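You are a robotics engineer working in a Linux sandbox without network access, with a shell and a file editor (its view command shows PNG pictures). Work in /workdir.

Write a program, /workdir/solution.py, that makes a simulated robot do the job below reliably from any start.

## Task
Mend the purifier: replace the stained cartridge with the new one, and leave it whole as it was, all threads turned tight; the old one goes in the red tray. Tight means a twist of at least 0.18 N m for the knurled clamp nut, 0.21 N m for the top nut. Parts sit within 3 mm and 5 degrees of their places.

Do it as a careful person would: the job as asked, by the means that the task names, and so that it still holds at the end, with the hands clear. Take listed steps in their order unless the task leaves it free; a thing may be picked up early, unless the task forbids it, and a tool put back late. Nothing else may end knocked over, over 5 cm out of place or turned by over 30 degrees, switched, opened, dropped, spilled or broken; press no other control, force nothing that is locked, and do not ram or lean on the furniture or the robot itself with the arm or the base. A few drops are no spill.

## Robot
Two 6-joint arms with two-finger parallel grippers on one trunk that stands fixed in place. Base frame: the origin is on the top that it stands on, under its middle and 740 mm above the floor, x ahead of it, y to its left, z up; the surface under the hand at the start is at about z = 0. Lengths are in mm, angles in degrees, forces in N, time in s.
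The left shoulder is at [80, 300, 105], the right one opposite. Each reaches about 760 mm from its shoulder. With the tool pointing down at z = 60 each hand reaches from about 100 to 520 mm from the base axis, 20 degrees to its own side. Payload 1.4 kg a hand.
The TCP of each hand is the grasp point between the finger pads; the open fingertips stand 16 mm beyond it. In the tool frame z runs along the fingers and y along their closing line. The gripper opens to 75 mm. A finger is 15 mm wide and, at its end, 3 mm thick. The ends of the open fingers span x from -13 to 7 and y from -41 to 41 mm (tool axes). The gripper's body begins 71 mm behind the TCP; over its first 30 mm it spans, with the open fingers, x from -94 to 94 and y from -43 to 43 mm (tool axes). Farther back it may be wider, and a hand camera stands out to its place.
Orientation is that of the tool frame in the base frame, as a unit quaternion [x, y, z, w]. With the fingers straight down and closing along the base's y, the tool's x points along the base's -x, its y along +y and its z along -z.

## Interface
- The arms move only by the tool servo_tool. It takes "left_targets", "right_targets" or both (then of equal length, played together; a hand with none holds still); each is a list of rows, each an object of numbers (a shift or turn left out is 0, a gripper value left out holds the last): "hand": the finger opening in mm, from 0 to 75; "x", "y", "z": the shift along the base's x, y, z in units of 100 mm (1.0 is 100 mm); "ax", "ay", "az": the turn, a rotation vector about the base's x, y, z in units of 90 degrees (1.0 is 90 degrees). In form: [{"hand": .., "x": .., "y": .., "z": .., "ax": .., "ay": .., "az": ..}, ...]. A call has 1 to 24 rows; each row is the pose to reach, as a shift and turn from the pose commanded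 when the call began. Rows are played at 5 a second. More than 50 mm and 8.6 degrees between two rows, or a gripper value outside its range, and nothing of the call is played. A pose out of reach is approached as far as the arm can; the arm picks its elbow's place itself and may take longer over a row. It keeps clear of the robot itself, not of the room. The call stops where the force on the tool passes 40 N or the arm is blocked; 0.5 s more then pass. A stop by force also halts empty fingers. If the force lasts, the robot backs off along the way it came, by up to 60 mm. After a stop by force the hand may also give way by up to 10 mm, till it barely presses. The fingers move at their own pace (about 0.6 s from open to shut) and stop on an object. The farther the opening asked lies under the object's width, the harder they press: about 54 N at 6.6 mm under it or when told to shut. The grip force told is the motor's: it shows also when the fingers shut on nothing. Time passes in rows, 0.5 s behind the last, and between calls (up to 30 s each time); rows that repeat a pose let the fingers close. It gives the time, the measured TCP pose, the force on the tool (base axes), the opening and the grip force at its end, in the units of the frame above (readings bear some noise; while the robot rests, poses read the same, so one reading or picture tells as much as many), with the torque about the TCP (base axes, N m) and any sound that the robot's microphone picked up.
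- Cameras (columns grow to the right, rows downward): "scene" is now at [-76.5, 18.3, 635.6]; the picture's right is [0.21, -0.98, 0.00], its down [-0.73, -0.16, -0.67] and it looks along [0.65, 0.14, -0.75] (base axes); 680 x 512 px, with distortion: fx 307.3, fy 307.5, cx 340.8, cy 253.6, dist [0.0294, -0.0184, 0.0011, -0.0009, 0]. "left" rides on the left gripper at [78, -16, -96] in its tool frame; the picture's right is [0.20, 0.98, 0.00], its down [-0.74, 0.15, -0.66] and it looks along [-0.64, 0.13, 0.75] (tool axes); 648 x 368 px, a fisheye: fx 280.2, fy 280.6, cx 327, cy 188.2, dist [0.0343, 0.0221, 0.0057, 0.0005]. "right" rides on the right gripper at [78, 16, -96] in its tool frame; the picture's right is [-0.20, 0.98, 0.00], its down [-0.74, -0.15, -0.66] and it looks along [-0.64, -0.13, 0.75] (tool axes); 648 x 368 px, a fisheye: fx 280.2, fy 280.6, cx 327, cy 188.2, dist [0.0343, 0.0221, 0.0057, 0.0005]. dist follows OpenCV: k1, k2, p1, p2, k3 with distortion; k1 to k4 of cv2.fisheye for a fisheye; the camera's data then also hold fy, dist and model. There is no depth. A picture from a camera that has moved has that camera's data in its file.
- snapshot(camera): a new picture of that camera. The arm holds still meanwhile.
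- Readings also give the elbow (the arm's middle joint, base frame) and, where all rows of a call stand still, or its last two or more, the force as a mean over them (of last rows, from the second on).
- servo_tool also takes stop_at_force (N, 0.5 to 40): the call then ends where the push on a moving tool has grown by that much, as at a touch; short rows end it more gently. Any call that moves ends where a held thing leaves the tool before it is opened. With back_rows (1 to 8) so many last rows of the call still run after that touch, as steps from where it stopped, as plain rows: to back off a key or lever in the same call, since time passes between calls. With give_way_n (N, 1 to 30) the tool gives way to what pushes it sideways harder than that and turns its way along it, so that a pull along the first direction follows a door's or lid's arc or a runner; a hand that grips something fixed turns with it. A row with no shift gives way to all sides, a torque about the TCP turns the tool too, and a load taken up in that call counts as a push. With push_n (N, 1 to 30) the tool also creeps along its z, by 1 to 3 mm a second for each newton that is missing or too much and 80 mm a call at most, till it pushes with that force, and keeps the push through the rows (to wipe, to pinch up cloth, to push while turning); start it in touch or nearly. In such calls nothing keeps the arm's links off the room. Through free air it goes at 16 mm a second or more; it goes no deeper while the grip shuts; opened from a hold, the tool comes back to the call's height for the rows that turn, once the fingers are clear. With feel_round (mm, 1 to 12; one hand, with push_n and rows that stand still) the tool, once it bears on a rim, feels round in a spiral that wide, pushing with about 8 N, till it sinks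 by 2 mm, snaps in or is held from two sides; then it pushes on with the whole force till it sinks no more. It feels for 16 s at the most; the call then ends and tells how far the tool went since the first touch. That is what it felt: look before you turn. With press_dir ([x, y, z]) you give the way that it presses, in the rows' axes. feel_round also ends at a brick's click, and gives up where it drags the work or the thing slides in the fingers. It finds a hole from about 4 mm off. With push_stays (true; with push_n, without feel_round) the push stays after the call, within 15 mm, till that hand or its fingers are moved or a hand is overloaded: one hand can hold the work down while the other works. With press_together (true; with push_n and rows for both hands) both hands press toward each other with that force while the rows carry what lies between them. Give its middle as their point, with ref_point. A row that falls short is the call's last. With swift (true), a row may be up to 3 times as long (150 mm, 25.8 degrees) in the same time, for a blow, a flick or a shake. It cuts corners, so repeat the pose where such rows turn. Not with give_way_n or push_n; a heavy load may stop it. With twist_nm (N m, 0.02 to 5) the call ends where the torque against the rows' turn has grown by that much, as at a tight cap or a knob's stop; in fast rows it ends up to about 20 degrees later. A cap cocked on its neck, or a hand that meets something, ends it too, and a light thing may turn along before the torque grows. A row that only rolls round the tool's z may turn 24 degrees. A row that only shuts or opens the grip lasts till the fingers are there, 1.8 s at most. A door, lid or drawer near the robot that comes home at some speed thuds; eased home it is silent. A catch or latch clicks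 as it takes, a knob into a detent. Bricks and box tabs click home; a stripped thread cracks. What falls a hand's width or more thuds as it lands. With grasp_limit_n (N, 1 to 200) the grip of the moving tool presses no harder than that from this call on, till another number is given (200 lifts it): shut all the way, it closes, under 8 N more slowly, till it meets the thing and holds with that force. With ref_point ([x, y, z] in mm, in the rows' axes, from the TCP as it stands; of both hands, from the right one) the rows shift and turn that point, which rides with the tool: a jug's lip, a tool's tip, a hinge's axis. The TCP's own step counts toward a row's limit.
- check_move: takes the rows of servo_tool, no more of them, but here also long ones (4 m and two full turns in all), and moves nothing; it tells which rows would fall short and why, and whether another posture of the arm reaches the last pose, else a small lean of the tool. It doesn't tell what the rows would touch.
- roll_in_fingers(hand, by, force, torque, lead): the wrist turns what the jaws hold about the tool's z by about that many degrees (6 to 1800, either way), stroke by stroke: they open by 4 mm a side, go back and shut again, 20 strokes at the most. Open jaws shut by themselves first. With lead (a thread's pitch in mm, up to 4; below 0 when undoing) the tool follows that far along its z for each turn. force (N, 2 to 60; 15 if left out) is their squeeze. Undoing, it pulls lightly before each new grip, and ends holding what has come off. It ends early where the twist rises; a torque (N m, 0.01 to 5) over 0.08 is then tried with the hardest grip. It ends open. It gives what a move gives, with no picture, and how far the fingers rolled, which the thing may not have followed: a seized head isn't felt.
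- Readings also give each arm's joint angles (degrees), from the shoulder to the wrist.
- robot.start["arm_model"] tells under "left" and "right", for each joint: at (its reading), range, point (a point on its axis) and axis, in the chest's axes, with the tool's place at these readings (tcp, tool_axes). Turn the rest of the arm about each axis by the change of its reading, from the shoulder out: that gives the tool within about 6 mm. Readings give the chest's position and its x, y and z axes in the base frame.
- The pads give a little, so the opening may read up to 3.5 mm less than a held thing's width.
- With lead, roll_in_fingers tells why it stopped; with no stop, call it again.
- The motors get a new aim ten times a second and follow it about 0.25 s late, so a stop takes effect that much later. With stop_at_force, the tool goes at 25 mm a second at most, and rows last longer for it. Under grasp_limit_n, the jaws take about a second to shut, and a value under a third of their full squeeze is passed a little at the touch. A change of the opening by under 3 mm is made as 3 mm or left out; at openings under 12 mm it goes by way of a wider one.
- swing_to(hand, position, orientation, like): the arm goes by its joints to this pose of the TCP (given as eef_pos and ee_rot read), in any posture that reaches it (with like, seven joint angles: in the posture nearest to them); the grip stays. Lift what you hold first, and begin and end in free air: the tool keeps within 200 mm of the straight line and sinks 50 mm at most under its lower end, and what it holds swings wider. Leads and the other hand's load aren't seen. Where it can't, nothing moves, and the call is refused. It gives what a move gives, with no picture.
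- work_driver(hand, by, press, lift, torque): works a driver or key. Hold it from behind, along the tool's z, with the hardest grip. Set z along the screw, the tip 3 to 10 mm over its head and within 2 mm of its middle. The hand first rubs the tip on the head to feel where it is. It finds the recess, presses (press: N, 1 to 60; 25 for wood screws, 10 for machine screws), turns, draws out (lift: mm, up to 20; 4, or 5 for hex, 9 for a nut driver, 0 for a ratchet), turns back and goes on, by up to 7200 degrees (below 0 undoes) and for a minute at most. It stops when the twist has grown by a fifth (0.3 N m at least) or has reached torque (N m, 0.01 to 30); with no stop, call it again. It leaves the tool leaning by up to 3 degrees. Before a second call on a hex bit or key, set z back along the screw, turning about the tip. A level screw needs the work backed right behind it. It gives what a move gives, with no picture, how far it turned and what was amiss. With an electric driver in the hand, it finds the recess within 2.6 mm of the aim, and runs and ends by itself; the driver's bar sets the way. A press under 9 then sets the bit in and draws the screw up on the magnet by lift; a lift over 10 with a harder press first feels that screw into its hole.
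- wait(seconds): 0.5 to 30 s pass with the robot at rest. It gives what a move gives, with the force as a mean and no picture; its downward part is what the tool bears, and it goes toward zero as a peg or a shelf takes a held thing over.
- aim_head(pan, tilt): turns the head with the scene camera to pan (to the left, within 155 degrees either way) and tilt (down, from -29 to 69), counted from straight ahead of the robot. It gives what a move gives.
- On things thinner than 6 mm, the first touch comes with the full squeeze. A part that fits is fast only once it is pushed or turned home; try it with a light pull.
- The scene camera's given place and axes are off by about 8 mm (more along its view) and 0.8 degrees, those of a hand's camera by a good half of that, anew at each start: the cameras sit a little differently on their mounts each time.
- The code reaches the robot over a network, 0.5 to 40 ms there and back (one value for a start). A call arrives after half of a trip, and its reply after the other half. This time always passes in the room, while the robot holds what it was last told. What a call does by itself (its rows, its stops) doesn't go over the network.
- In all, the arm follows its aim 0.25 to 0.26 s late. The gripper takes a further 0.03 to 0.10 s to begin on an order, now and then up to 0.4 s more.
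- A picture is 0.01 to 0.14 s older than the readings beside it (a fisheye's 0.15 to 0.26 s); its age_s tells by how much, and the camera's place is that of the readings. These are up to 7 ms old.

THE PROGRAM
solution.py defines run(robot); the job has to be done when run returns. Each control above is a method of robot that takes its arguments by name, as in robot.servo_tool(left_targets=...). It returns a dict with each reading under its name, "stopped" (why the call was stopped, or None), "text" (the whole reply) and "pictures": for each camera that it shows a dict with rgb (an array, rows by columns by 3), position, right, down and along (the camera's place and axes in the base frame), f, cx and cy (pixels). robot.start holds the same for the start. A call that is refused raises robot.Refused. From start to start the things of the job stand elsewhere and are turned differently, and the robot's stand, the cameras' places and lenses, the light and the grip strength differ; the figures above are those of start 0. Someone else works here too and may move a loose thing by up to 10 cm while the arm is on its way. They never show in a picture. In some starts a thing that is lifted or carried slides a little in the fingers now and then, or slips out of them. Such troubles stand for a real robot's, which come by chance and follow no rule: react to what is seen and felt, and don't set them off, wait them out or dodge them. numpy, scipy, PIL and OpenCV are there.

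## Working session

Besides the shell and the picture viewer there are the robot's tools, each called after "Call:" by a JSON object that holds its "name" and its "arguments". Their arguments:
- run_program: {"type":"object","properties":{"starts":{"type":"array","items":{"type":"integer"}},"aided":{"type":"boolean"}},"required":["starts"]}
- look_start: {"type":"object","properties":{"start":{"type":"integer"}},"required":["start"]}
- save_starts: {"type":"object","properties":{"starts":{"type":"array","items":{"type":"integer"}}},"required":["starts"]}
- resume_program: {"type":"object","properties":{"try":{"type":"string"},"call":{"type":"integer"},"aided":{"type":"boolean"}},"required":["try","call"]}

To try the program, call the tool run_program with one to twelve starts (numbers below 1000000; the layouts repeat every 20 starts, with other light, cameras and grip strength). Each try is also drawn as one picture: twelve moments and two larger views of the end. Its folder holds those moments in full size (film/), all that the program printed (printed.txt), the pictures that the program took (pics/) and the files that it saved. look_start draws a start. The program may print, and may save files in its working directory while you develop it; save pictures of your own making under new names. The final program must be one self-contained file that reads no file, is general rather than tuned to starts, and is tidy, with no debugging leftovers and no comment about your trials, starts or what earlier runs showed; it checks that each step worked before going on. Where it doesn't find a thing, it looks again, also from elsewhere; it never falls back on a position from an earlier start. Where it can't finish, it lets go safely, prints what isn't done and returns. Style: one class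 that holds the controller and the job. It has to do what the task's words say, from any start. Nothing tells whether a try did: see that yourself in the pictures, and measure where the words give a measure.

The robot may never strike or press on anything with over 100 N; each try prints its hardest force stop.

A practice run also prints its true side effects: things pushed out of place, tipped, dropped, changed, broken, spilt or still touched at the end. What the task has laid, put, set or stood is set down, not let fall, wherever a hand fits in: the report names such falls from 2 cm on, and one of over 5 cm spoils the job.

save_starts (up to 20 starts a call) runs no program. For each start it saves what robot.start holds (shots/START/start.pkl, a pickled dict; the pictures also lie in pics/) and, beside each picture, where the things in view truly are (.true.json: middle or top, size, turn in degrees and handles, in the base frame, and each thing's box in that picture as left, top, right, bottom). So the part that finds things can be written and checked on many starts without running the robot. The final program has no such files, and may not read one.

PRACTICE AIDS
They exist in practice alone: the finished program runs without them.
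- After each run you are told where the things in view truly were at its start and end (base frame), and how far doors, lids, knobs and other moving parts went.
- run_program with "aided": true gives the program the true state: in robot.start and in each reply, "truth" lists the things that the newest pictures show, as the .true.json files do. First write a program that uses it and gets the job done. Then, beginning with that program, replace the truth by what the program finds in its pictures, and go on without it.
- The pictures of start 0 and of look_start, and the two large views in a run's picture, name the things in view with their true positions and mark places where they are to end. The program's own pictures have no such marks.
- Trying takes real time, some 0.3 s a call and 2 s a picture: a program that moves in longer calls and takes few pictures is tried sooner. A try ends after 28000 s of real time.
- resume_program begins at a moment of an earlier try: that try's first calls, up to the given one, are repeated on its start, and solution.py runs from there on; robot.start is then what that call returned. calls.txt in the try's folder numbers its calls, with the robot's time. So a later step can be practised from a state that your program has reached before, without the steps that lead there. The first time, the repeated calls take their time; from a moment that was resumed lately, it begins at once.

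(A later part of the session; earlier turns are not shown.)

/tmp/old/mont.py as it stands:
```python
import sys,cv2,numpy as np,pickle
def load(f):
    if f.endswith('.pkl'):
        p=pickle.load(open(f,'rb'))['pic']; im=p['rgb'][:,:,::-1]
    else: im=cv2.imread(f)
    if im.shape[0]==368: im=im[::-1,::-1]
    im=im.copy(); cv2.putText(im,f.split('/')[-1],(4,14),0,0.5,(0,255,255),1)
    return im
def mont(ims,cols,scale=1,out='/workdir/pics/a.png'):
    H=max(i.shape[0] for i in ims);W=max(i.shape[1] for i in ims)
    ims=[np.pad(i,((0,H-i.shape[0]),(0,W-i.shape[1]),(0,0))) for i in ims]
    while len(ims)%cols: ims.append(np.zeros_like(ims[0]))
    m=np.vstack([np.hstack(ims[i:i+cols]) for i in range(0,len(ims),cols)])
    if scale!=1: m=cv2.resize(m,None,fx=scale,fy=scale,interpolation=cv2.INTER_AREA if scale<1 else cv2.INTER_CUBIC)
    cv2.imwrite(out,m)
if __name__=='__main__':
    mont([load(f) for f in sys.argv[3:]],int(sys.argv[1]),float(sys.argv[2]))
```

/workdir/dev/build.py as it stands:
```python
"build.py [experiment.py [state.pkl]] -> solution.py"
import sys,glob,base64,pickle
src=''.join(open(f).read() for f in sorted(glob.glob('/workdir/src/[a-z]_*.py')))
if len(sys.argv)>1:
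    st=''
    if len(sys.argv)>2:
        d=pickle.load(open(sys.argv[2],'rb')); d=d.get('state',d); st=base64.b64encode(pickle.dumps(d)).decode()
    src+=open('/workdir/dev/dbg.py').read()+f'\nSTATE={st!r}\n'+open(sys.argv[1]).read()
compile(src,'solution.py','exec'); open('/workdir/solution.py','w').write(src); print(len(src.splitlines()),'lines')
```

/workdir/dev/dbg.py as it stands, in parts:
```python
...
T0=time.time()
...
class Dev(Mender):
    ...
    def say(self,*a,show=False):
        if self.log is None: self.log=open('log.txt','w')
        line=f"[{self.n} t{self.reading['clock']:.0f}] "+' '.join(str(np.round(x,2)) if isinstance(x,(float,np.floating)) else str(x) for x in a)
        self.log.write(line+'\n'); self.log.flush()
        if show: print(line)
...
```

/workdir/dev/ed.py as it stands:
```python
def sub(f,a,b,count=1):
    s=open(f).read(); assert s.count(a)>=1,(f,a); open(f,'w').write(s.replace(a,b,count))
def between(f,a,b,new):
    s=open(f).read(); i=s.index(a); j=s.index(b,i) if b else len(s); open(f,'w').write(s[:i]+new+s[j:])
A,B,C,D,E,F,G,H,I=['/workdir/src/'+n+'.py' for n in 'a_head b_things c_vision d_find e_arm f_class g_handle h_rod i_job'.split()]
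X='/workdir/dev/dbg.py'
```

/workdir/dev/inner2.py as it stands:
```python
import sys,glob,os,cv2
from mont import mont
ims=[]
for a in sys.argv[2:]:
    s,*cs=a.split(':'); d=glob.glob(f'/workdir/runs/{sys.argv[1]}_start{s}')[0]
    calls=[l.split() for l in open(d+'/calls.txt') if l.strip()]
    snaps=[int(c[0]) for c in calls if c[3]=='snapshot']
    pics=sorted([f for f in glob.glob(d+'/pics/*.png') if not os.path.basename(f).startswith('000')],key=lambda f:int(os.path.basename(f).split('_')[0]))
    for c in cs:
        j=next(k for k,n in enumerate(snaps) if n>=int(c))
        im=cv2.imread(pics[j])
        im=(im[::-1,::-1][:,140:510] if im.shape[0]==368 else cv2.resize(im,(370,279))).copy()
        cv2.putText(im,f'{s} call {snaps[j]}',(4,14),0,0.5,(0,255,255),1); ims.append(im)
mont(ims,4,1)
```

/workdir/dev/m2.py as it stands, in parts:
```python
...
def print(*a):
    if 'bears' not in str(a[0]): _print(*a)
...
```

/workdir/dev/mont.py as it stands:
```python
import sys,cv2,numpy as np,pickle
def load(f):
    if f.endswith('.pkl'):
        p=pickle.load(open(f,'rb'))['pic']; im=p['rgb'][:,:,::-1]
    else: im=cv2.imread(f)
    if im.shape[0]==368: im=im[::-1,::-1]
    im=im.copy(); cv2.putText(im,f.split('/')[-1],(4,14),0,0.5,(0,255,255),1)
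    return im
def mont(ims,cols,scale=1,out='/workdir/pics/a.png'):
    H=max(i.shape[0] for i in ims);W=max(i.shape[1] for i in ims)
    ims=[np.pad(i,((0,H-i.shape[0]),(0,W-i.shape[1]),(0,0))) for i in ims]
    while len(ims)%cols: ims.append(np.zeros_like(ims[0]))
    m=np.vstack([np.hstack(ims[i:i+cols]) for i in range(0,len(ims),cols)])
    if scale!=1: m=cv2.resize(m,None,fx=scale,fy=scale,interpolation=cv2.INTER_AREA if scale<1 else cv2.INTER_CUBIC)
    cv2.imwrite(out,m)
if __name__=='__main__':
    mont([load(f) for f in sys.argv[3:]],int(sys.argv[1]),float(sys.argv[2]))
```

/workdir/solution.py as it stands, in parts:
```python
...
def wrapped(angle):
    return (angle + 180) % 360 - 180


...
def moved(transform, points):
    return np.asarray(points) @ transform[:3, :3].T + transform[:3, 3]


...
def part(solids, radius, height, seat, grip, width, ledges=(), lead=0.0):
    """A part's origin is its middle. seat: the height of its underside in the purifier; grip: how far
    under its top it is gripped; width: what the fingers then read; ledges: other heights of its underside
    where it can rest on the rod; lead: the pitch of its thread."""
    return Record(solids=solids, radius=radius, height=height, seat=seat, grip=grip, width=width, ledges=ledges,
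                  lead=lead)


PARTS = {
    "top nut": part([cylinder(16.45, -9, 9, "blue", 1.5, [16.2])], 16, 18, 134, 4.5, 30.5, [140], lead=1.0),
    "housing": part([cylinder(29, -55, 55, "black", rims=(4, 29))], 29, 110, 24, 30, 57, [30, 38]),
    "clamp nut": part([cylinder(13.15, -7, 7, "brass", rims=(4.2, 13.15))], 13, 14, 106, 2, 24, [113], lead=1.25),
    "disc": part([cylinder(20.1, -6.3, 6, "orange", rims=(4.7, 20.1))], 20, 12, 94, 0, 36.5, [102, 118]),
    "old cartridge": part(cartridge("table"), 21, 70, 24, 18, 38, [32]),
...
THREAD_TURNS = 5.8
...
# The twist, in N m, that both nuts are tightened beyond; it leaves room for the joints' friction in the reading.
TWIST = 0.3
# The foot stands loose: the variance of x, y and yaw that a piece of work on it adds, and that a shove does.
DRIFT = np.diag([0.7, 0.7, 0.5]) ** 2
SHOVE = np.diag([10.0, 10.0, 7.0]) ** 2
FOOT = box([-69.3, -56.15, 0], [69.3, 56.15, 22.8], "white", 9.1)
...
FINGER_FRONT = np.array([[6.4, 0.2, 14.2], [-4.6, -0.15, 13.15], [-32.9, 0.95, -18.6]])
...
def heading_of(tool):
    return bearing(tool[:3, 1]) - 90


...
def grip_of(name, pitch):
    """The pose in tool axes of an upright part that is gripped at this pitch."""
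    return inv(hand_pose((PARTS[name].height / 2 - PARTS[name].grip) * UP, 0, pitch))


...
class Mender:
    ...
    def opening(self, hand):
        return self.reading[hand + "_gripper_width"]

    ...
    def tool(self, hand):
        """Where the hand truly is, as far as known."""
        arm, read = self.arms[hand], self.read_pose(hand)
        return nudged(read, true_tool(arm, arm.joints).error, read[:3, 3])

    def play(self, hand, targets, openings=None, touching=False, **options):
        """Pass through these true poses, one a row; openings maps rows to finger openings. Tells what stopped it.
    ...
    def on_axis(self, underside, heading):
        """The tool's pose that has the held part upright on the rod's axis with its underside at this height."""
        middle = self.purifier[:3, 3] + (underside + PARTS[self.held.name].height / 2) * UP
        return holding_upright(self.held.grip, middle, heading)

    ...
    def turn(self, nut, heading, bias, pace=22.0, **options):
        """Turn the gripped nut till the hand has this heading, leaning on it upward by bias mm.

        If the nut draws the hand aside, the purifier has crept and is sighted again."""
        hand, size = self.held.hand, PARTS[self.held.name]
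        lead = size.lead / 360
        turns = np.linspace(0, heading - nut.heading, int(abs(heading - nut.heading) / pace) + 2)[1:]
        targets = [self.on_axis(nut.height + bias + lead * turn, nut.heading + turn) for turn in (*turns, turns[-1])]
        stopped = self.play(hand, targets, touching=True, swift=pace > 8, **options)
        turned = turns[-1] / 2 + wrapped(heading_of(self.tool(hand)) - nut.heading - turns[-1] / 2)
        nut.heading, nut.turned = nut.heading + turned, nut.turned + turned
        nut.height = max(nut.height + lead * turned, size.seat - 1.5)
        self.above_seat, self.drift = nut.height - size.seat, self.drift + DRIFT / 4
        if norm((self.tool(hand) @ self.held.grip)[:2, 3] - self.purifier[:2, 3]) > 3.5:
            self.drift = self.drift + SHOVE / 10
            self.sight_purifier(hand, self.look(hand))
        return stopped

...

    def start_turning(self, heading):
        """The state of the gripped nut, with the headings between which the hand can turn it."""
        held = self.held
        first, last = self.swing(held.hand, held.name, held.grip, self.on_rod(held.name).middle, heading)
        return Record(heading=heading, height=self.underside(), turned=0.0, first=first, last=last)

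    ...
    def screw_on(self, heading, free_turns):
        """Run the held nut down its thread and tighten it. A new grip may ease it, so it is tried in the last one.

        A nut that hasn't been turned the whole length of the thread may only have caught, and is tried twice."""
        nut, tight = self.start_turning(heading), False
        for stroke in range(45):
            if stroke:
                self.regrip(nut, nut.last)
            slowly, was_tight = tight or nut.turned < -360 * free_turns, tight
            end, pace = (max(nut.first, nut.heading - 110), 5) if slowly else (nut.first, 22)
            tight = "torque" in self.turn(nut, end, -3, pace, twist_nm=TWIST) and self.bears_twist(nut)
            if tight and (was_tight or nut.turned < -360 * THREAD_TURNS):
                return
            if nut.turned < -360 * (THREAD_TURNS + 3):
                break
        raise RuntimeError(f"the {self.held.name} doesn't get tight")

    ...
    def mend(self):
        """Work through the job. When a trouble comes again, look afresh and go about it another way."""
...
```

```bash
cd /workdir; md5sum solution.py dev/final_11.py; grep -h "BREAK clamp" runs/034_start*/log.txt | sed -E 's/^\[[0-9]+ t[0-9]+\] BREAK clamp nut //' | cut -c1-230 | head -14; echo; grep -n "turn \|DONE\|BREAK" runs/034_start96/log.txt | tail -42 | cut -c1-170
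```

```text
21159475e3afb96ef74795b1c21b0486  solution.py
21159475e3afb96ef74795b1c21b0486  dev/final_11.py
turn [0.2, 0.5, 0.7, 1.3, 2.0, 2.8, 3.9, 5.6, 7.8, 11.0, 15.1, 21.4, 27.4] Tz [0.05, -0.07, -0.17, -0.26, -0.3, -0.33, -0.39, -0.36, -0.31, -0.27, -0.14, -0.07, -0.05] w 23.4
turn [-0.1, 0.3, 0.8, 1.4, 2.0, 2.7, 3.7, 5.0, 7.3, 10.9, 15.7, 21.1, 27.5] Tz [-0.06, -0.15, -0.2, -0.27, -0.24, -0.3, -0.39, -0.38, -0.33, -0.25, -0.2, -0.06, -0.05] w 23.4
turn [0.4, 0.6, 0.9, 1.6, 2.3, 3.1, 4.0, 5.7, 7.4, 11.0, 15.2, 21.1, 27.3] Tz [0.08, -0.09, -0.15, -0.14, -0.24, -0.3, -0.42, -0.35, -0.36, -0.34, -0.18, -0.1, -0.06] w 23.4
turn [0.1, 0.3, 0.7, 1.1, 2.5, 3.4, 5.1] Tz [0.14, -0.04, -0.12, -0.11, -0.09, -0.04, -0.09] w 24.3
turn [0.1, 0.3, 0.4, 0.8, 1.7, 2.6, 3.7, 5.7, 7.6, 11.3, 15.7, 21.4, 27.6] Tz [-0.01, -0.1, -0.27, -0.32, -0.37, -0.42, -0.48, -0.36, -0.41, -0.27, -0.15, -0.08, -0.02] w 23.4
turn [0.8, 1.1, 1.7, 2.2, 2.9, 3.7, 4.4, 5.5] Tz [0.23, 0.17, 0.05, -0.02, -0.05, -0.08, -0.21, -0.34] w 23.4
turn [0.5, 0.7, 1.3, 1.8, 2.5, 2.9, 4.1, 5.4, 7.6, 11.3, 16.0, 21.2, 27.6] Tz [0.0, -0.04, -0.15, -0.22, -0.29, -0.34, -0.43, -0.5, -0.43, -0.34, -0.19, -0.13, -0.1] w 23.1
turn [0.3, 0.7, 1.4, 2.4, 3.1, 4.5] Tz [0.1, 0.14, 0.08, 0.09, 0.14, 0.08] w 23.4
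turn [0.3, 0.5, 0.8, 1.3, 2.1, 3.4, 5.2, 6.6, 9.3, 12.4, 17.0, 21.2, 26.3] Tz [-0.04, -0.09, -0.19, -0.21, -0.27, -0.26, -0.21, -0.23, -0.15, -0.05, -0.02, -0.06, -0.29] w 23.0
turn [0.0, 0.2, 0.8, 1.1, 1.8, 2.3, 3.6, 5.1, 7.3, 11.4, 15.5, 21.1, 27.4] Tz [0.03, -0.09, -0.17, -0.26, -0.33, -0.33, -0.43, -0.38, -0.35, -0.22, -0.17, -0.08, -0.02] w 23.4
turn [1.5, 2.0, 3.0, 3.7, 4.5, 4.8, 5.7, 6.8, 7.8, 10.2] Tz [0.25, 0.26, 0.13, 0.15, -0.01, -0.1, -0.18, -0.19, -0.32, -0.6] w 23.4
turn [0.4, 0.7, 1.1, 1.9, 2.5, 3.1, 4.6, 6.0, 8.1, 11.1, 15.2, 20.5] Tz [0.03, -0.05, -0.24, -0.22, -0.25, -0.23, -0.29, -0.29, -0.27, -0.28, -0.24, -0.21] w 23.1
turn [0.2, 0.6, 0.9, 1.6, 2.3, 3.3, 4.4, 5.8] Tz [0.09, -0.01, -0.08, -0.13, -0.28, -0.19, -0.24, -0.24] w 23.4
turn [-0.0, 0.1, 0.9, 1.3, 2.1, 2.7, 4.0, 5.8, 7.7, 10.9, 14.6, 20.0, 26.8] Tz [-0.01, -0.06, -0.19, -0.24, -0.32, -0.26, -0.3, -0.3, -0.27, -0.25, -0.23, -0.2, -0.13] w 23.4

146:[223 t346]   turn -109 h106.5 (-5, 5)  [ -0.1  -0.9 105.3] hd -223.0 F [-0.1, -1.0, 3.6] T [-0.01, -0.17, 0.16] w 23.2
147:[224 t347]   turn -112 h106.5 (-5, 5)  [ -0.2  -0.9 105.2] hd -225.3 F [0.4, 0.4, 3.2] T [-0.14, -0.14, 0.16] w 23.2
148:[225 t348]   turn -113 h106.5 (-5, 5)  [  0.1  -1.  105.2] hd -227.1 F [-0.7, -0.5, 2.5] T [0.27, -0.14, 0.21] w 23.2
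149:[226 t349]   turn -116 h106.5 (-5, 5)  [ -0.   -1.  105.2] hd -229.2 F [-0.1, -0.6, 4.0] T [-0.1, -0.11, 0.17] w 23.2
150:[227 t350]   turn -117 h106.4 (-5, 5)  [ -0.4  -1.  105.2] hd -231.0 F [0.5, -1.2, 2.9] T [0.21, -0.14, 0.23] w 23.2
151:[228 t351]   turn -119 h106.4 (-5, 5)  [ -0.1  -1.2 105.2] hd -232.9 F [0.4, -2.4, 3.3] T [0.26, -0.21, 0.21] w 23.2
152:[229 t352]   turn -121 h106.4 (-5, 5)  [ -0.8  -1.  105.1] hd -234.7 F [0.0, -2.6, 0.7] T [0.16, -0.02, 0.32] w 23.2
153:[230 t353]   turn -123 h106.4 (-5, 5)  [ -0.3  -1.2 105.1] hd -236.5 F [0.5, -1.8, 2.1] T [0.2, -0.25, 0.27] w 23.2
154:[231 t354]   turn -125 h106.4 (-5, 5)  [ -0.6  -1.1 105.2] hd -239.0 F [1.1, 0.4, 4.1] T [-0.02, 0.02, 0.23] w 23.2
155:[232 t355]   turn -127 h106.4 (-5, 5)  [ -0.5  -1.1 105.2] hd -240.6 F [-0.5, -1.6, 3.4] T [0.08, -0.19, 0.28] w 23.2
156:[233 t356]   turn -129 h106.4 (-5, 5)  [ -0.8  -1.1 105.1] hd -242.7 F [0.5, -1.0, 3.1] T [0.03, -0.12, 0.3] w 23.2
157:[234 t357]   turn -131 h106.4 (-5, 5)  [ -0.7  -1.3 105.1] hd -244.3 F [0.2, -0.1, 2.6] T [0.09, -0.28, 0.3] w 23.2
158:[235 t358]   turn -133 h106.4 (-5, 5)  [ -0.8  -1.3 105.2] hd -246.3 F [0.9, 0.5, 2.6] T [0.0, -0.15, 0.28] w 23.2
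159:[236 t359]   turn -135 h106.4 (-5, 5)  [ -0.9  -1.2 105.2] hd -248.5 F [-0.2, 0.0, 3.8] T [-0.08, -0.08, 0.28] w 23.2
160:[237 t360]   turn -137 h106.4 (-5, 5)  [ -1.   -1.2 105.2] hd -250.4 F [0.8, 0.3, 4.1] T [-0.01, -0.11, 0.32] w 23.2
161:[238 t361]   turn -139 h106.4 (-5, 5)  [ -0.7  -1.3 105.2] hd -252.6 F [1.2, -0.6, 6.2] T [-0.01, 0.16, 0.29] w 23.2
162:[239 t362]   turn -140 h106.4 (-5, 5)  [ -1.1  -1.2 105.2] hd -254.2 F [0.4, -1.0, 3.1] T [0.06, -0.14, 0.36] w 23.2
163:[240 t363]   turn -142 h106.4 (-5, 5)  [ -1.   -1.4 105.2] hd -255.9 F [-0.7, -2.1, 2.0] T [0.11, -0.04, 0.35] w 23.2
164:[241 t364]   turn -144 h106.4 (-5, 5)  [ -0.6  -1.3 105.4] hd -258.2 F [0.2, -0.8, 3.1] T [-0.01, -0.12, 0.37] w 23.2
165:[242 t365]   turn -146 h106.3 (-5, 5)  [ -0.9  -1.2 105.4] hd -260.2 F [0.7, -1.1, 3.7] T [0.04, 0.23, 0.44] w 23.2
166:[242 t365]   DONE
168:[256 t380] BREAK clamp nut turn [0.2, 0.3, 0.9, 1.8, 2.7, 3.4, 5.0, 6.4, 8.4, 11.1, 15.4, 20.5, 26.8] Tz [0.01, -0.05, -0.2, -0.23, -0.24, -0.23, -0.24, -0.23, -0.36,
171:[259 t386]   turn -71 h106.6 (0, 5)  [ -3.5   2.2 106.4] hd -212.6 F [-2.0, -3.4, 0.0] T [0.24, -0.32, 0.02] w 24.4
174:[261 t390]   turn -3 h106.5 (-3, 5) stopped in row 3 (right hand): the torque grew by the amount asked; the commanded pose is now the measured one [ -0.5  -1.2 106.3]
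175:[262 t391]   turn -3 h106.5 (-5, 5)  [ -0.1  -0.8 106.2] hd -200.6 F [0.3, 0.0, 4.3] T [-0.07, -0.06, 0.16] w 23.2
176:[263 t392]   turn -4 h106.5 (-5, 5)  [ -0.2  -0.6 106. ] hd -201.3 F [0.4, -0.9, 3.7] T [0.06, -0.08, 0.31] w 23.2
177:[264 t393]   turn -5 h106.5 (-5, 5)  [ -0.4  -0.6 105.9] hd -202.8 F [-0.1, -0.1, 4.3] T [-0.04, -0.19, 0.49] w 23.5
178:[265 t394]   turn -6 h106.5 (-5, 5)  [ -0.4  -0.5 105.9] hd -203.8 F [-0.5, -1.0, 3.6] T [0.03, -0.23, 0.59] w 23.5
179:[266 t396]   turn -8 h106.5 (-5, 5)  [ -0.6  -0.4 106. ] hd -205.5 F [-0.1, -1.3, 3.3] T [0.06, -0.18, 0.69] w 23.7
180:[267 t397]   turn -10 h106.5 (-5, 5)  [ -0.5  -0.3 105.8] hd -207.6 F [-0.1, -0.5, 4.5] T [-0.08, -0.16, 0.61] w 23.7
181:[267 t397]   DONE
183:[277 t407] BREAK clamp nut turn [1.5, 2.0, 2.7, 3.4, 4.1, 4.6, 5.3, 6.2, 7.6] Tz [0.11, 0.17, 0.16, 0.14, 0.0, -0.11, -0.25, -0.24, -0.36] w 23.2
186:[280 t414]   turn 57 h106.7 (0, 5)  [ -3.6   2.1 106.4] hd -210.2 F [1.0, -1.4, -0.4] T [-0.04, -0.07, -0.49] w 23.5
189:[282 t418]   turn -2 h106.3 (-3, 5) stopped in row 3 (right hand): the torque grew by the amount asked; the commanded pose is now the measured one [ -0.4   0.5 106.1]
190:[283 t418]   turn -2 h106.3 (-5, 5)  [ -0.4   0.5 105.9] hd -214.4 F [1.4, 1.5, 4.8] T [-0.19, 0.13, 0.15] w 23.2
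191:[284 t419]   turn -3 h106.3 (-5, 5)  [  0.1   0.3 105.9] hd -215.2 F [1.1, 0.8, 3.2] T [-0.16, 0.12, 0.33] w 23.2
192:[285 t420]   turn -4 h106.3 (-5, 5)  [  0.1   0.4 105.7] hd -216.4 F [0.7, -0.5, 4.0] T [-0.15, -0.01, 0.54] w 23.5
193:[286 t421]   turn -5 h106.3 (-5, 5)  [  0.    0.5 105.8] hd -217.5 F [0.0, 1.3, 4.8] T [-0.04, -0.16, 0.56] w 23.5
194:[287 t422]   turn -7 h106.3 (-5, 5)  [ -0.1   0.6 105.6] hd -219.2 F [0.0, -0.1, 3.9] T [-0.16, -0.1, 0.69] w 23.7
195:[288 t424]   turn -10 h106.2 (-5, 5)  [ -0.1   1.  105.6] hd -221.6 F [2.3, 0.2, 4.6] T [-0.25, 0.05, 0.61] w 23.9
196:[288 t424]   DONE
198:[301 t438] BREAK clamp nut turn [1.3, 2.1, 2.7, 3.2, 3.7, 4.5, 5.4, 6.5, 7.9, 10.1, 14.2, 18.7] Tz [0.17, 0.15, 0.09, 0.15, 0.05, -0.09, -0.22, -0.26, -0.43, -0.47, -
```

```bash
cd /workdir/dev; python inner2.py 035 126:303:335:341:349:357:365:375:378
```

```text
(no output)
```

View /workdir/pics/a.png

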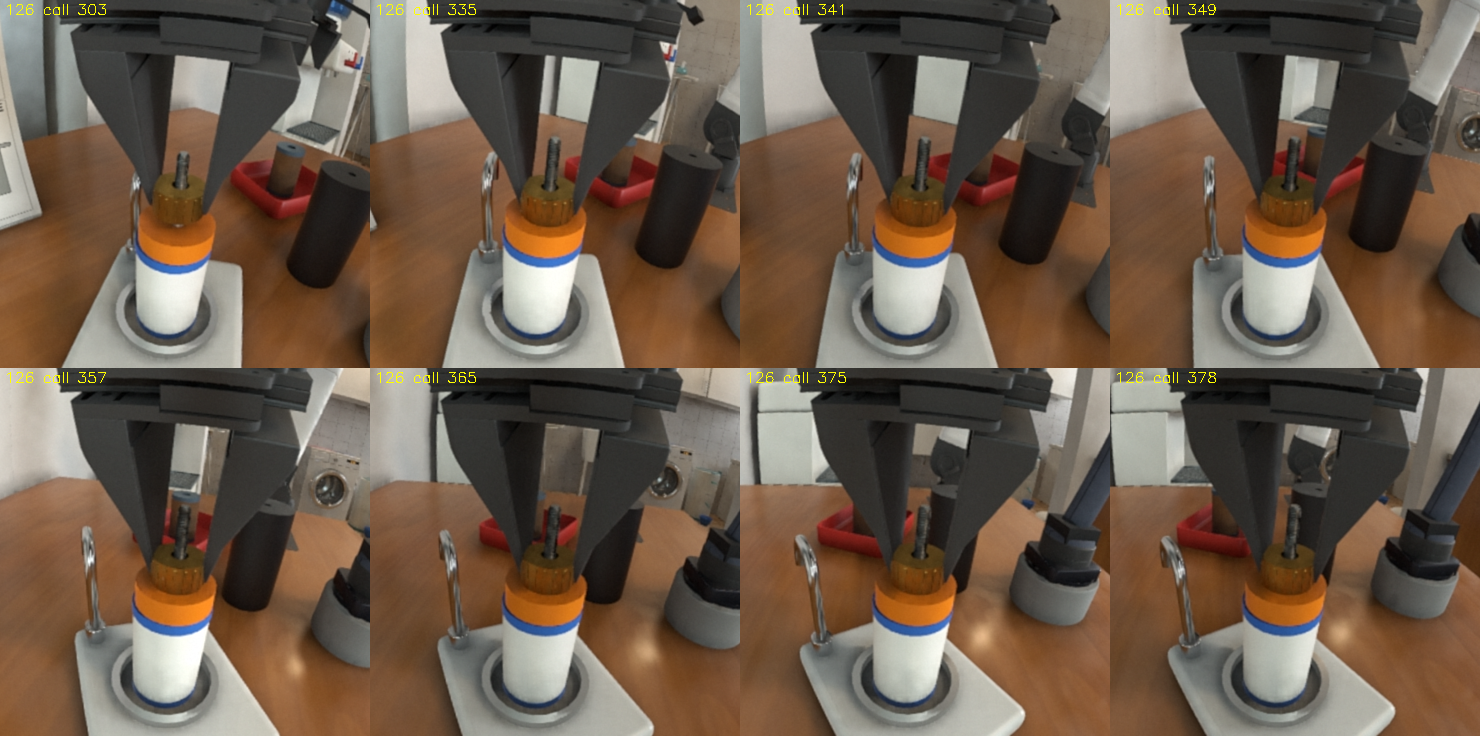

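```bash
cd /workdir/dev; cat > w5.py <<'E'
import re,glob,numpy as np
for f in sorted(glob.glob('/workdir/runs/034_*/log.txt')):
    steps=[];pitch=None
    for l in open(f):
        g=re.search(r'pitch (-?\d+)',l)
        if g: pitch=g[1]
        g=re.search(r'turn (-?\d+) h([\d.]+) \(-5, 5\).*?\[\s*(\S+)\s+(\S+)\s+([\d.]+)\s*\] hd.*T \[.*, (\S+)\] w (\S+)',l)
        if g: steps.append([float(x) for x in g.groups()])
        elif 'regrip' in l: steps=[]
        g=re.search(r'BREAK (\w+) nut turn (\[.*?\]) Tz (\[.*?\])',l)
        if g and steps:
            s=np.array(steps); a,t=eval(g[2]),eval(g[3])
            print(f[18:26],g[1],'p',pitch,'h',s[-1,1],'z %.1f'%s[-1,4],'steps',len(s),'T %.2f'%np.median(s[-3:,5]),'w',s[-1,6],'peak %.2f'%-min(t),'end %.2f at %.0f'%(-t[-1],a[-1]))
E
python w5.py; cat > w6.py <<'E'
import glob,sys
for d in sorted(glob.glob(f'/workdir/runs/{sys.argv[1]}_*')):
    c=[l.split() for l in open(d+'/calls.txt') if l.strip()]
    t=[float(x[1]) for x in c]; dt=[(b-a) for a,b,x in zip(t,t[1:],c[1:]) if x[3]=='servo_tool']; n=[x[0] for x in c[1:] if x[3]=='servo_tool']
    # runs of strokes: long calls, then short wind-on steps
    out=[];k=0
    while k<len(dt):
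        j=k
        while j<len(dt) and dt[j]>2.05: j+=1
        if j-k>=9:
            e=j
            while e<len(dt) and e<j+30 and dt[e]<1.95: e+=1
            out.append(f'{n[k]}:{j-k}L+{e-j}s'); k=e
        else: k=j+1
    print(d[-3:],out)
E
python w6.py 035; sed -n 376,390p ../runs/035_start126/calls.txt | tr '\n' ';'
```

```text
start101 top p 20 h 134.7 z 134.1 steps 6 T 0.48 w 30.7 peak 0.50 end 0.50 at 5
start101 top p 20 h 134.6 z 134.9 steps 8 T 0.45 w 30.7 peak 0.43 end 0.01 at 28
start101 clamp p 20 h 106.6 z 106.9 steps 6 T 0.44 w 23.4 peak 0.39 end 0.05 at 27
start101 clamp p 20 h 107.1 z 107.2 steps 7 T 0.45 w 23.4 peak 0.39 end 0.05 at 28
start101 clamp p 20 h 107.4 z 106.7 steps 6 T 0.43 w 23.4 peak 0.42 end 0.06 at 27
start101 clamp p 20 h 107.2 z 106.7 steps 5 T 0.45 w 24.6 peak 0.12 end 0.09 at 5
start104 top p 20 h 133.5 z 133.9 steps 6 T 0.38 w 30.7 peak 0.44 end 0.07 at 28
start104 top p 20 h 134.2 z 134.9 steps 6 T 0.60 w 31.0 peak 0.43 end 0.43 at 6
start104 clamp p 20 h 105.7 z 105.8 steps 7 T 0.46 w 23.4 peak 0.48 end 0.02 at 28
start104 clamp p 20 h 106.2 z 106.9 steps 6 T 0.62 w 23.8 peak 0.34 end 0.34 at 6
start104 clamp p 20 h 107.7 z 108.1 steps 8 T 0.50 w 23.1 peak 0.50 end 0.10 at 28
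start104 clamp p 20 h 109.1 z 108.6 steps 5 T 0.59 w 24.1 peak -0.08 end -0.08 at 4
start108 top p 20 h 133.4 z 132.7 steps 6 T 0.51 w 31.0 peak 0.48 end 0.37 at 7
start108 top p 20 h 134.5 z 134.6 steps 7 T 0.47 w 30.8 peak 0.48 end 0.08 at 27
start113 top p 20 h 136.0 z 135.7 steps 6 T 0.44 w 31.0 peak 0.41 end 0.09 at 27
start113 top p 20 h 136.4 z 135.9 steps 8 T 0.39 w 31.0 peak 0.54 end 0.44 at 11
start113 clamp p 20 h 105.5 z 105.8 steps 7 T 0.35 w 24.8 peak 0.29 end 0.29 at 26
start113 clamp p 20 h 105.5 z 105.9 steps 7 T 0.47 w 23.4 peak 0.43 end 0.02 at 27
start113 clamp p 20 h 105.0 z 106.4 steps 6 T 0.70 w 23.8 peak 0.60 end 0.60 at 10
start116 top p 20 h 134.7 z 134.9 steps 6 T 0.46 w 30.7 peak 0.43 end 0.13 at 27
start116 top p 20 h 134.3 z 133.8 steps 7 T 0.54 w 30.7 peak 0.40 end 0.37 at 11
start116 clamp p 20 h 104.6 z 104.7 steps 8 T 0.38 w 23.4 peak 0.29 end 0.21 at 20
start116 clamp p 20 h 105.4 z 105.1 steps 6 T 0.36 w 23.4 peak 0.28 end 0.24 at 6
start116 clamp p 20 h 105.3 z 105.1 steps 12 T 0.44 w 23.4 peak 0.32 end 0.13 at 27
start116 clamp p 20 h 104.7 z 104.9 steps 18 T 0.35 w 23.1 peak 0.26 end 0.18 at 27
start96/ top p 20 h 134.4 z 134.4 steps 6 T 0.43 w 30.8 peak 0.41 end 0.06 at 27
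start96/ top p 20 h 133.8 z 133.6 steps 7 T 0.43 w 30.8 peak 0.47 end 0.26 at 16
start96/ clamp p 20 h 105.7 z 107.4 steps 7 T 0.52 w 23.2 peak 0.45 end 0.07 at 28
start96/ clamp p 20 h 106.3 z 105.4 steps 22 T 0.37 w 23.2 peak 0.36 end 0.16 at 27
start96/ clamp p 20 h 106.5 z 105.8 steps 6 T 0.61 w 23.7 peak 0.36 end 0.36 at 8
start96/ clamp p 20 h 106.2 z 105.6 steps 6 T 0.61 w 23.9 peak 0.48 end 0.45 at 19
120 ['34:29L+1s', '97:29L+1s', '283:31L+9s', '399:31L+9s']
121 ['62:29L+1s', '130:29L+1s', '325:31L+8s', '439:31L+10s']
122 ['37:29L+1s', '101:29L+1s', '292:31L+9s', '399:31L+9s']
123 ['57:29L+1s', '125:29L+1s', '301:31L+8s', '406:33L+9s']
124 ['38:31L+1s', '112:29L+1s', '306:31L+6s', '403:33L+8s']
125 ['38:29L+1s', '98:29L+1s', '274:31L+9s', '377:31L+9s']
126 ['41:33L+1s', '111:29L+1s', '304:31L+22s', '466:30L+22s']
127 ['125:29L+1s', '314:31L+8s', '449:9L+10s']
128 ['58:33L+1s', '131:29L+1s', '319:31L+10s', '430:32L+10s']
129 ['633:10L+1s']
130 ['43:29L+1s', '107:29L+1s', '294:31L+8s', '412:33L+10s']
131 ['39:31L+1s', '107:33L+1s', '304:35L+9s', '423:35L+9s']
376 612.0 s servo_tool;377 613.0 s servo_tool;378 613.0 s snapshot;379 616.8 s servo_tool;380 617.7 s servo_tool;381 618.6 s servo_tool;382 619.5 s servo_tool;383 620.4 s servo_tool;384 621.3 s servo_tool;385 622.2 s servo_tool;386 623.3 s servo_tool;387 624.2 s servo_tool;388 625.7 s servo_tool;389 625.8 s snapshot;390 628.1 s servo_tool;
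```

```bash
cd /workdir/dev; cat > /tmp/e.py <<'E'
from ed import *
sub(B,'''TWIST = 0.3
''','''TWIST = 0.3
# Fingertips that rub on the part under a nut would add to its twist; they are kept this far above that part.
TIP_ROOM = 5.5
''')
sub(H,'''nut.height = max(nut.height + lead * turned, size.seat - 1.5)''','''nut.height = max(nut.height + lead * turned, nut.lowest)''')
sub(H,'''    def start_turning(self, heading):
        """The state of the gripped nut, with the headings between which the hand can turn it."""
''','''    def start_turning(self, heading, lowest=-np.inf):
        """The state of the gripped nut: the headings between which it is turned, and how low the hand follows it."""
''')
sub(H,'''turned=0.0, first=first, last=last)''','''turned=0.0, first=first, last=last, lowest=lowest)''')
sub(H,'''        nut, tight = self.start_turning(heading), False
''','''        size, tight = PARTS[self.held.name], False
        tips = moved(inv(self.held.grip), FINGER_FRONT[:2])[:, 2].min() + size.height / 2
        nut = self.start_turning(heading, size.seat + TIP_ROOM - tips)
''')
E
PYTHONPATH=. python /tmp/e.py; python - <<'E'
from T import *
for n in ('clamp nut','top nut'):
    print(n,[round(float(moved(inv(grip_of(n,p)),FINGER_FRONT[:2])[:,2].min()+PARTS[n].height/2),2) for p in (14,20,32,44)])
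E
cat > m3.py <<'E'
_print=print
def print(*a):
    if 'bears' not in str(a[0]): _print(*a)
MOST_SETBACKS=8
class Dev2(Dev):
    """the whole job; each nut is undone in the same grip once it is called tight, and tightened again"""
    def turn(self,nut,*a,**k):
        self.nut=nut; return Dev.turn(self,nut,*a,**k)
    def state(self): return {k:v for k,v in Dev.state(self).items() if k not in('nut','res')}
    def bears_twist(self,nut):
        self.tw=[]; n=self.n; ok=Dev.bears_twist(self,nut); self.steps=self.n-n
        if not ok: self.res.append(f'no{self.steps}')
        return ok
    def breakaway(self):
        hand=self.held.hand; nut=self.nut; h=nut.heading; rows=[]; bore=self.reading[hand+'_ft_torque'][2]
        tips=moved(self.tool(hand),FINGER_FRONT[:2])[:,2].min()-PARTS[self.held.name].seat
        for k in [0,1,2,3,4,5,6.5,8,10,13,17,22,28,33]:
            if h+k>nut.last+12: break
            try: self.play(hand,[self.on_axis(nut.height-3,h+k)]*3,touching=True)
            except RuntimeError: break
            nut.heading=h+k
            rows.append((wrapped(heading_of(self.tool(hand))-h),self.reading[hand+'_ft_torque'][2]))
        a,t=np.array(rows).T
        self.say('BREAK',self.held.name,'turn',a.round(1).tolist(),'Tz',t.tolist(),'w',self.opening(hand))
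        self.res.append(f'{self.held.name[0]} tips{tips:.1f} n{self.steps} T{bore:.2f} peak{-t.min():.2f} end{-t[-1]:.2f}@{a[-1]:.0f}')
    def screw_on(self,heading,free):
        global THREAD_TURNS
        Dev.screw_on(self,heading,free); self.breakaway()
        keep=THREAD_TURNS; THREAD_TURNS=-0.1
        try: Dev.screw_on(self,self.nut.heading,-1)
        finally: THREAD_TURNS=keep
def run(robot):
    m=Dev2(robot); m.res=[]
    try: m.mend()
    except Exception: m.say(traceback.format_exc()[-500:],show=True)
    m.say('END',' | '.join(m.res),f'wall {time.time()-T0:.0f}',show=True)
E
python build.py m3.py
```

```text
clamp nut [3.1, 2.53, 1.71, 1.33]
top nut [4.6, 4.03, 3.21, 2.83]
2102 lines
```

Call:
{"name": "run_program", "arguments": {"starts": [126,116,96,120,129,130], "aided": false}}

```text
start 126: the program ran to its end; ended at 818 s after 492 calls; force stops 0; side effects: none; picture: runs/038_start126/film.png
truly, at the start (base frame, mm): purifier foot middle [196.0, 102.0, 72.0], turned -63.0 degrees; new cartridge middle [233.0, 316.0, 43.0], turned 71.0 degrees; purifier housing middle [191.0, 113.0, 79.0], turned -63.0 degrees; top nut middle [191.0, 113.0, 143.0], turned -63.0 degrees; scrap top [219.0, -164.0, 4.0], turned -113.0 degrees; purifier leaflet middle [488.0, 324.0, 133.0], turned -94.0 degrees; spare board middle [210.0, 340.0, 10.0], turned -90.0 degrees; red tray middle [219.0, -164.0, 15.0], turned -113.0 degrees
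truly, at the end (base frame, mm): purifier foot middle [196.0, 102.0, 72.0], turned -63.0 degrees; purifier housing middle [191.0, 114.0, 79.0], turned -46.0 degrees; top nut middle [191.0, 113.0, 143.0], turned -86.0 degrees; stained cartridge middle [221.0, -164.0, 39.0], turned -124.0 degrees; scrap top [219.0, -164.0, 4.0], turned -113.0 degrees; spare board middle [210.0, 340.0, 10.0], turned -90.0 degrees; purifier leaflet middle [488.0, 324.0, 133.0], turned -94.0 degrees; red tray middle [219.0, -164.0, 15.0], turned -113.0 degrees
The purifier is mended.
[492 t818] END c tips4.2 n7 T0.51 peak0.41 end0.02@33 | t tips4.6 n7 T0.58 peak0.47 end0.06@32 wall 4153

start 116: the program ran to its end; ended at 884 s after 516 calls; force stops 0; side effects: none; picture: runs/038_start116/film.png
truly, at the start (base frame, mm): purifier foot middle [178.0, -76.0, 72.0], turned -70.0 degrees; new cartridge middle [242.0, 142.0, 43.0], turned 81.0 degrees; purifier housing middle [174.0, -65.0, 79.0], turned -70.0 degrees; top nut middle [174.0, -65.0, 143.0], turned -70.0 degrees; scrap top [216.0, -354.0, 4.0], turned -63.0 degrees; red tray middle [216.0, -354.0, 15.0], turned -63.0 degrees; purifier leaflet middle [478.0, 64.0, 133.0], turned -94.0 degrees; spare board middle [210.0, 140.0, 10.0], turned -90.0 degrees
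truly, at the end (base frame, mm): purifier foot middle [177.0, -77.0, 72.0], turned -69.0 degrees; purifier housing middle [172.0, -67.0, 79.0], turned -70.0 degrees; top nut middle [173.0, -66.0, 143.0], turned -79.0 degrees; stained cartridge middle [215.0, -353.0, 39.0], turned 146.0 degrees; scrap top [216.0, -354.0, 4.0], turned -63.0 degrees; red tray middle [216.0, -354.0, 15.0], turned -63.0 degrees; spare board middle [210.0, 140.0, 10.0], turned -90.0 degrees; purifier leaflet middle [478.0, 64.0, 133.0], turned -94.0 degrees
The purifier is mended.
[516 t884] END c tips5.5 n6 T0.56 peak0.38 end0.09@31 | t tips5.4 n6 T0.39 peak0.42 end0.04@33 wall 4463

start 96: the program ran to its end; ended at 878 s after 531 calls; force stops 0; side effects: none; picture: runs/038_start96/film.png
truly, at the start (base frame, mm): purifier foot middle [178.0, -76.0, 72.0], turned -70.0 degrees; new cartridge middle [242.0, 142.0, 43.0], turned 81.0 degrees; purifier housing middle [174.0, -65.0, 79.0], turned -70.0 degrees; top nut middle [174.0, -65.0, 143.0], turned -70.0 degrees; scrap top [216.0, -354.0, 4.0], turned -63.0 degrees; red tray middle [216.0, -354.0, 15.0], turned -63.0 degrees; purifier leaflet middle [478.0, 64.0, 133.0], turned -94.0 degrees; spare board middle [210.0, 140.0, 10.0], turned -90.0 degrees
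truly, at the end (base frame, mm): purifier foot middle [179.0, -77.0, 72.0], turned -68.0 degrees; purifier housing middle [175.0, -67.0, 79.0], turned -69.0 degrees; top nut middle [175.0, -66.0, 143.0], turned -66.0 degrees; stained cartridge middle [215.0, -353.0, 39.0], turned 153.0 degrees; scrap top [216.0, -354.0, 4.0], turned -63.0 degrees; red tray middle [216.0, -354.0, 15.0], turned -63.0 degrees; spare board middle [210.0, 140.0, 10.0], turned -90.0 degrees; purifier leaflet middle [478.0, 64.0, 133.0], turned -94.0 degrees
The purifier is mended.
[531 t878] END c tips5.8 n7 T0.43 peak0.38 end0.03@33 | t tips6.6 n6 T0.44 peak0.38 end0.03@33 wall 4353

start 120: the program ran to its end; ended at 806 s after 487 calls; force stops 0; side effects: none; picture: runs/038_start120/film.png
truly, at the start (base frame, mm): purifier foot middle [288.0, 121.0, 72.0], turned -60.0 degrees; new cartridge middle [345.0, 313.0, 43.0], turned 16.0 degrees; purifier housing middle [282.0, 131.0, 79.0], turned -60.0 degrees; top nut middle [282.0, 131.0, 143.0], turned -60.0 degrees; scrap top [306.0, -109.0, 4.0], turned -112.0 degrees; spare board middle [310.0, 340.0, 10.0], turned -90.0 degrees; purifier leaflet middle [584.0, 268.0, 133.0], turned -92.0 degrees; red tray middle [306.0, -109.0, 15.0], turned -112.0 degrees
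truly, at the end (base frame, mm): purifier foot middle [288.0, 121.0, 72.0], turned -57.0 degrees; purifier housing middle [282.0, 132.0, 79.0], turned -57.0 degrees; top nut middle [282.0, 131.0, 143.0], turned 0.0 degrees; stained cartridge middle [306.0, -108.0, 39.0], turned -82.0 degrees; scrap top [306.0, -109.0, 4.0], turned -112.0 degrees; spare board middle [310.0, 340.0, 10.0], turned -90.0 degrees; red tray middle [306.0, -109.0, 15.0], turned -112.0 degrees; purifier leaflet middle [584.0, 268.0, 133.0], turned -92.0 degrees
The purifier is mended.
[487 t806] END c tips3.8 n14 T0.48 peak0.48 end0.06@33 | t tips5.3 n6 T0.49 peak0.42 end0.11@32 wall 4170

start 129: the program ran to its end; ended at 885 s after 526 calls; force stops 0; side effects: none; picture: runs/038_start129/film.png
truly, at the start (base frame, mm): purifier foot middle [156.0, -28.0, 72.0], turned -80.0 degrees; new cartridge middle [240.0, 153.0, 43.0], turned -125.0 degrees; purifier housing middle [154.0, -16.0, 79.0], turned -80.0 degrees; top nut middle [154.0, -16.0, 143.0], turned -80.0 degrees; scrap top [217.0, -327.0, 4.0], turned -99.0 degrees; purifier leaflet middle [494.0, 151.0, 133.0], turned -89.0 degrees; red tray middle [217.0, -327.0, 15.0], turned -99.0 degrees; spare board middle [210.0, 190.0, 10.0], turned -90.0 degrees
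truly, at the end (base frame, mm): purifier foot middle [160.0, -28.0, 72.0], turned -77.0 degrees; purifier housing middle [156.0, -17.0, 79.0], turned -79.0 degrees; top nut middle [157.0, -16.0, 143.0], turned -137.0 degrees; stained cartridge middle [216.0, -328.0, 39.0], turned 135.0 degrees; scrap top [217.0, -327.0, 4.0], turned -99.0 degrees; red tray middle [217.0, -327.0, 15.0], turned -99.0 degrees; spare board middle [210.0, 190.0, 10.0], turned -90.0 degrees; purifier leaflet middle [494.0, 151.0, 133.0], turned -89.0 degrees
The purifier is mended.
[526 t885] END c tips3.9 n7 T0.52 peak0.44 end0.06@33 | t tips6.3 n8 T0.51 peak0.46 end0.06@33 wall 4371

start 130: the program ran to its end; ended at 835 s after 518 calls; force stops 0; side effects: none; picture: runs/038_start130/film.png
truly, at the start (base frame, mm): purifier foot middle [399.0, 112.0, 72.0], turned -90.0 degrees; new cartridge middle [310.0, 340.0, 43.0], turned -90.0 degrees; purifier housing middle [399.0, 125.0, 79.0], turned -90.0 degrees; top nut middle [399.0, 125.0, 143.0], turned -90.0 degrees; scrap top [317.0, -77.0, 4.0], turned -104.0 degrees; spare board middle [310.0, 340.0, 10.0], turned -90.0 degrees; purifier leaflet middle [591.0, 157.0, 133.0], turned -95.0 degrees; red tray middle [317.0, -77.0, 15.0], turned -104.0 degrees
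truly, at the end (base frame, mm): purifier foot middle [399.0, 112.0, 72.0], turned -90.0 degrees; purifier housing middle [399.0, 125.0, 79.0], turned -65.0 degrees; top nut middle [399.0, 124.0, 143.0], turned -144.0 degrees; stained cartridge middle [317.0, -76.0, 39.0], turned -103.0 degrees; scrap top [317.0, -77.0, 4.0], turned -104.0 degrees; spare board middle [307.0, 340.0, 10.0], turned -90.0 degrees; red tray middle [317.0, -77.0, 15.0], turned -104.0 degrees; purifier leaflet middle [591.0, 157.0, 133.0], turned -95.0 degrees
The purifier is mended.
[518 t836] END c tips5.4 n14 T0.49 peak0.47 end0.03@33 | t tips5.0 n6 T0.47 peak0.51 end0.03@33 wall 4174
```

```bash
cd /workdir/dev; python build.py && python smoke.py | tail -1; awk 'length>120' ../solution.py; grep -cE "pickle|Dev|open\(|imwrite|truth" ../solution.py; python -m pyflakes ../solution.py 2>&1 | head -3; diff final_11.py ../solution.py; cp ../solution.py final_12.py; md5sum ../solution.py
```

```text
1985 lines
Not done: the new cartridge is not fitted; the disc is not fitted; the clamp nut is not fitted; the housing is not fitted; the top nut is not fitted; the old cartridge is not in the red tray.
0
python3.13: No module named pyflakes
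134a135,136
> # Fingertips that rub on the part under a nut would add to its twist; they are kept this far above that part.
> TIP_ROOM = 5.5
476a479,490
> def without_black(view, spheres):
>     """The view with no black where it shows these spheres; those about its own camera don't count."""
>     height, width = view.image.shape[:2]
>     spots = np.mgrid[0:height:4, 0:width:4][::-1].reshape(2, -1).T + 1.5
>     offsets = spheres[:, :3] - view.pose[:3, 3]
>     far = norm(offsets, axis=1) > 190
>     grazing = np.sqrt(np.sum(offsets[far] ** 2, 1) - spheres[far, 3] ** 2)
>     clear = np.all(rays(view, spots) @ offsets[far].T < grazing, 1).reshape(-(-height // 4), -1)
>     black = view.colours["black"] * cv2.resize(np.float32(clear), (width, height))
>     return Record(**{**vars(view), "colours": {**view.colours, "black": black}})
> 
> 
1124a1139,1147
>     def body_spheres(self):
>         """Spheres that cover the robot, with room for the errors of its arms and cameras."""
>         links, spheres = [([0, 0, 0], [-70, 0, 250])], []
>         for hand, arm in self.arms.items():
>             chain, local = true_tool(arm, arm.joints), np.vstack(hand_spheres(arm, self.opening(hand)))
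>             spheres.append(np.c_[moved(chain.pose, local[:, :3]), local[:, 3] + 10])
>             links += [(arm.base - [0, 70, 0], arm.base + [0, 70, 0]), *zip(chain.points, chain.points[1:5])]
>         return np.vstack(spheres + [np.c_[np.linspace(*link, 8), np.full(8, 56)] for link in links])
> 
1126,1127c1149,1150
<         """The poses that a loose part may have in this view, each with its score."""
<         size, last = PARTS[name], self.loose.get(name)
---
>         """The poses that a loose part may have in this view, each with its score. The robot is as black as one."""
>         size, last, view = PARTS[name], self.loose.get(name), without_black(view, self.body_spheres())
1684c1707
<         nut.height = max(nut.height + lead * turned, size.seat - 1.5)
---
>         nut.height = max(nut.height + lead * turned, nut.lowest)
1701,1702c1724,1725
<     def start_turning(self, heading):
<         """The state of the gripped nut, with the headings between which the hand can turn it."""
---
>     def start_turning(self, heading, lowest=-np.inf):
>         """The state of the gripped nut: the headings between which it is turned, and how low the hand follows it."""
1705c1728
<         return Record(heading=heading, height=self.underside(), turned=0.0, first=first, last=last)
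---
>         return Record(heading=heading, height=self.underside(), turned=0.0, first=first, last=last, lowest=lowest)
1831c1854,1856
<         nut, tight = self.start_turning(heading), False
---
>         size, tight = PARTS[self.held.name], False
>         tips = moved(inv(self.held.grip), FINGER_FRONT[:2])[:, 2].min() + size.height / 2
>         nut = self.start_turning(heading, size.seat + TIP_ROOM - tips)
1882a1908
>             self.mapped = False
aab528409304466e82227153ed413f95  ../solution.py
```

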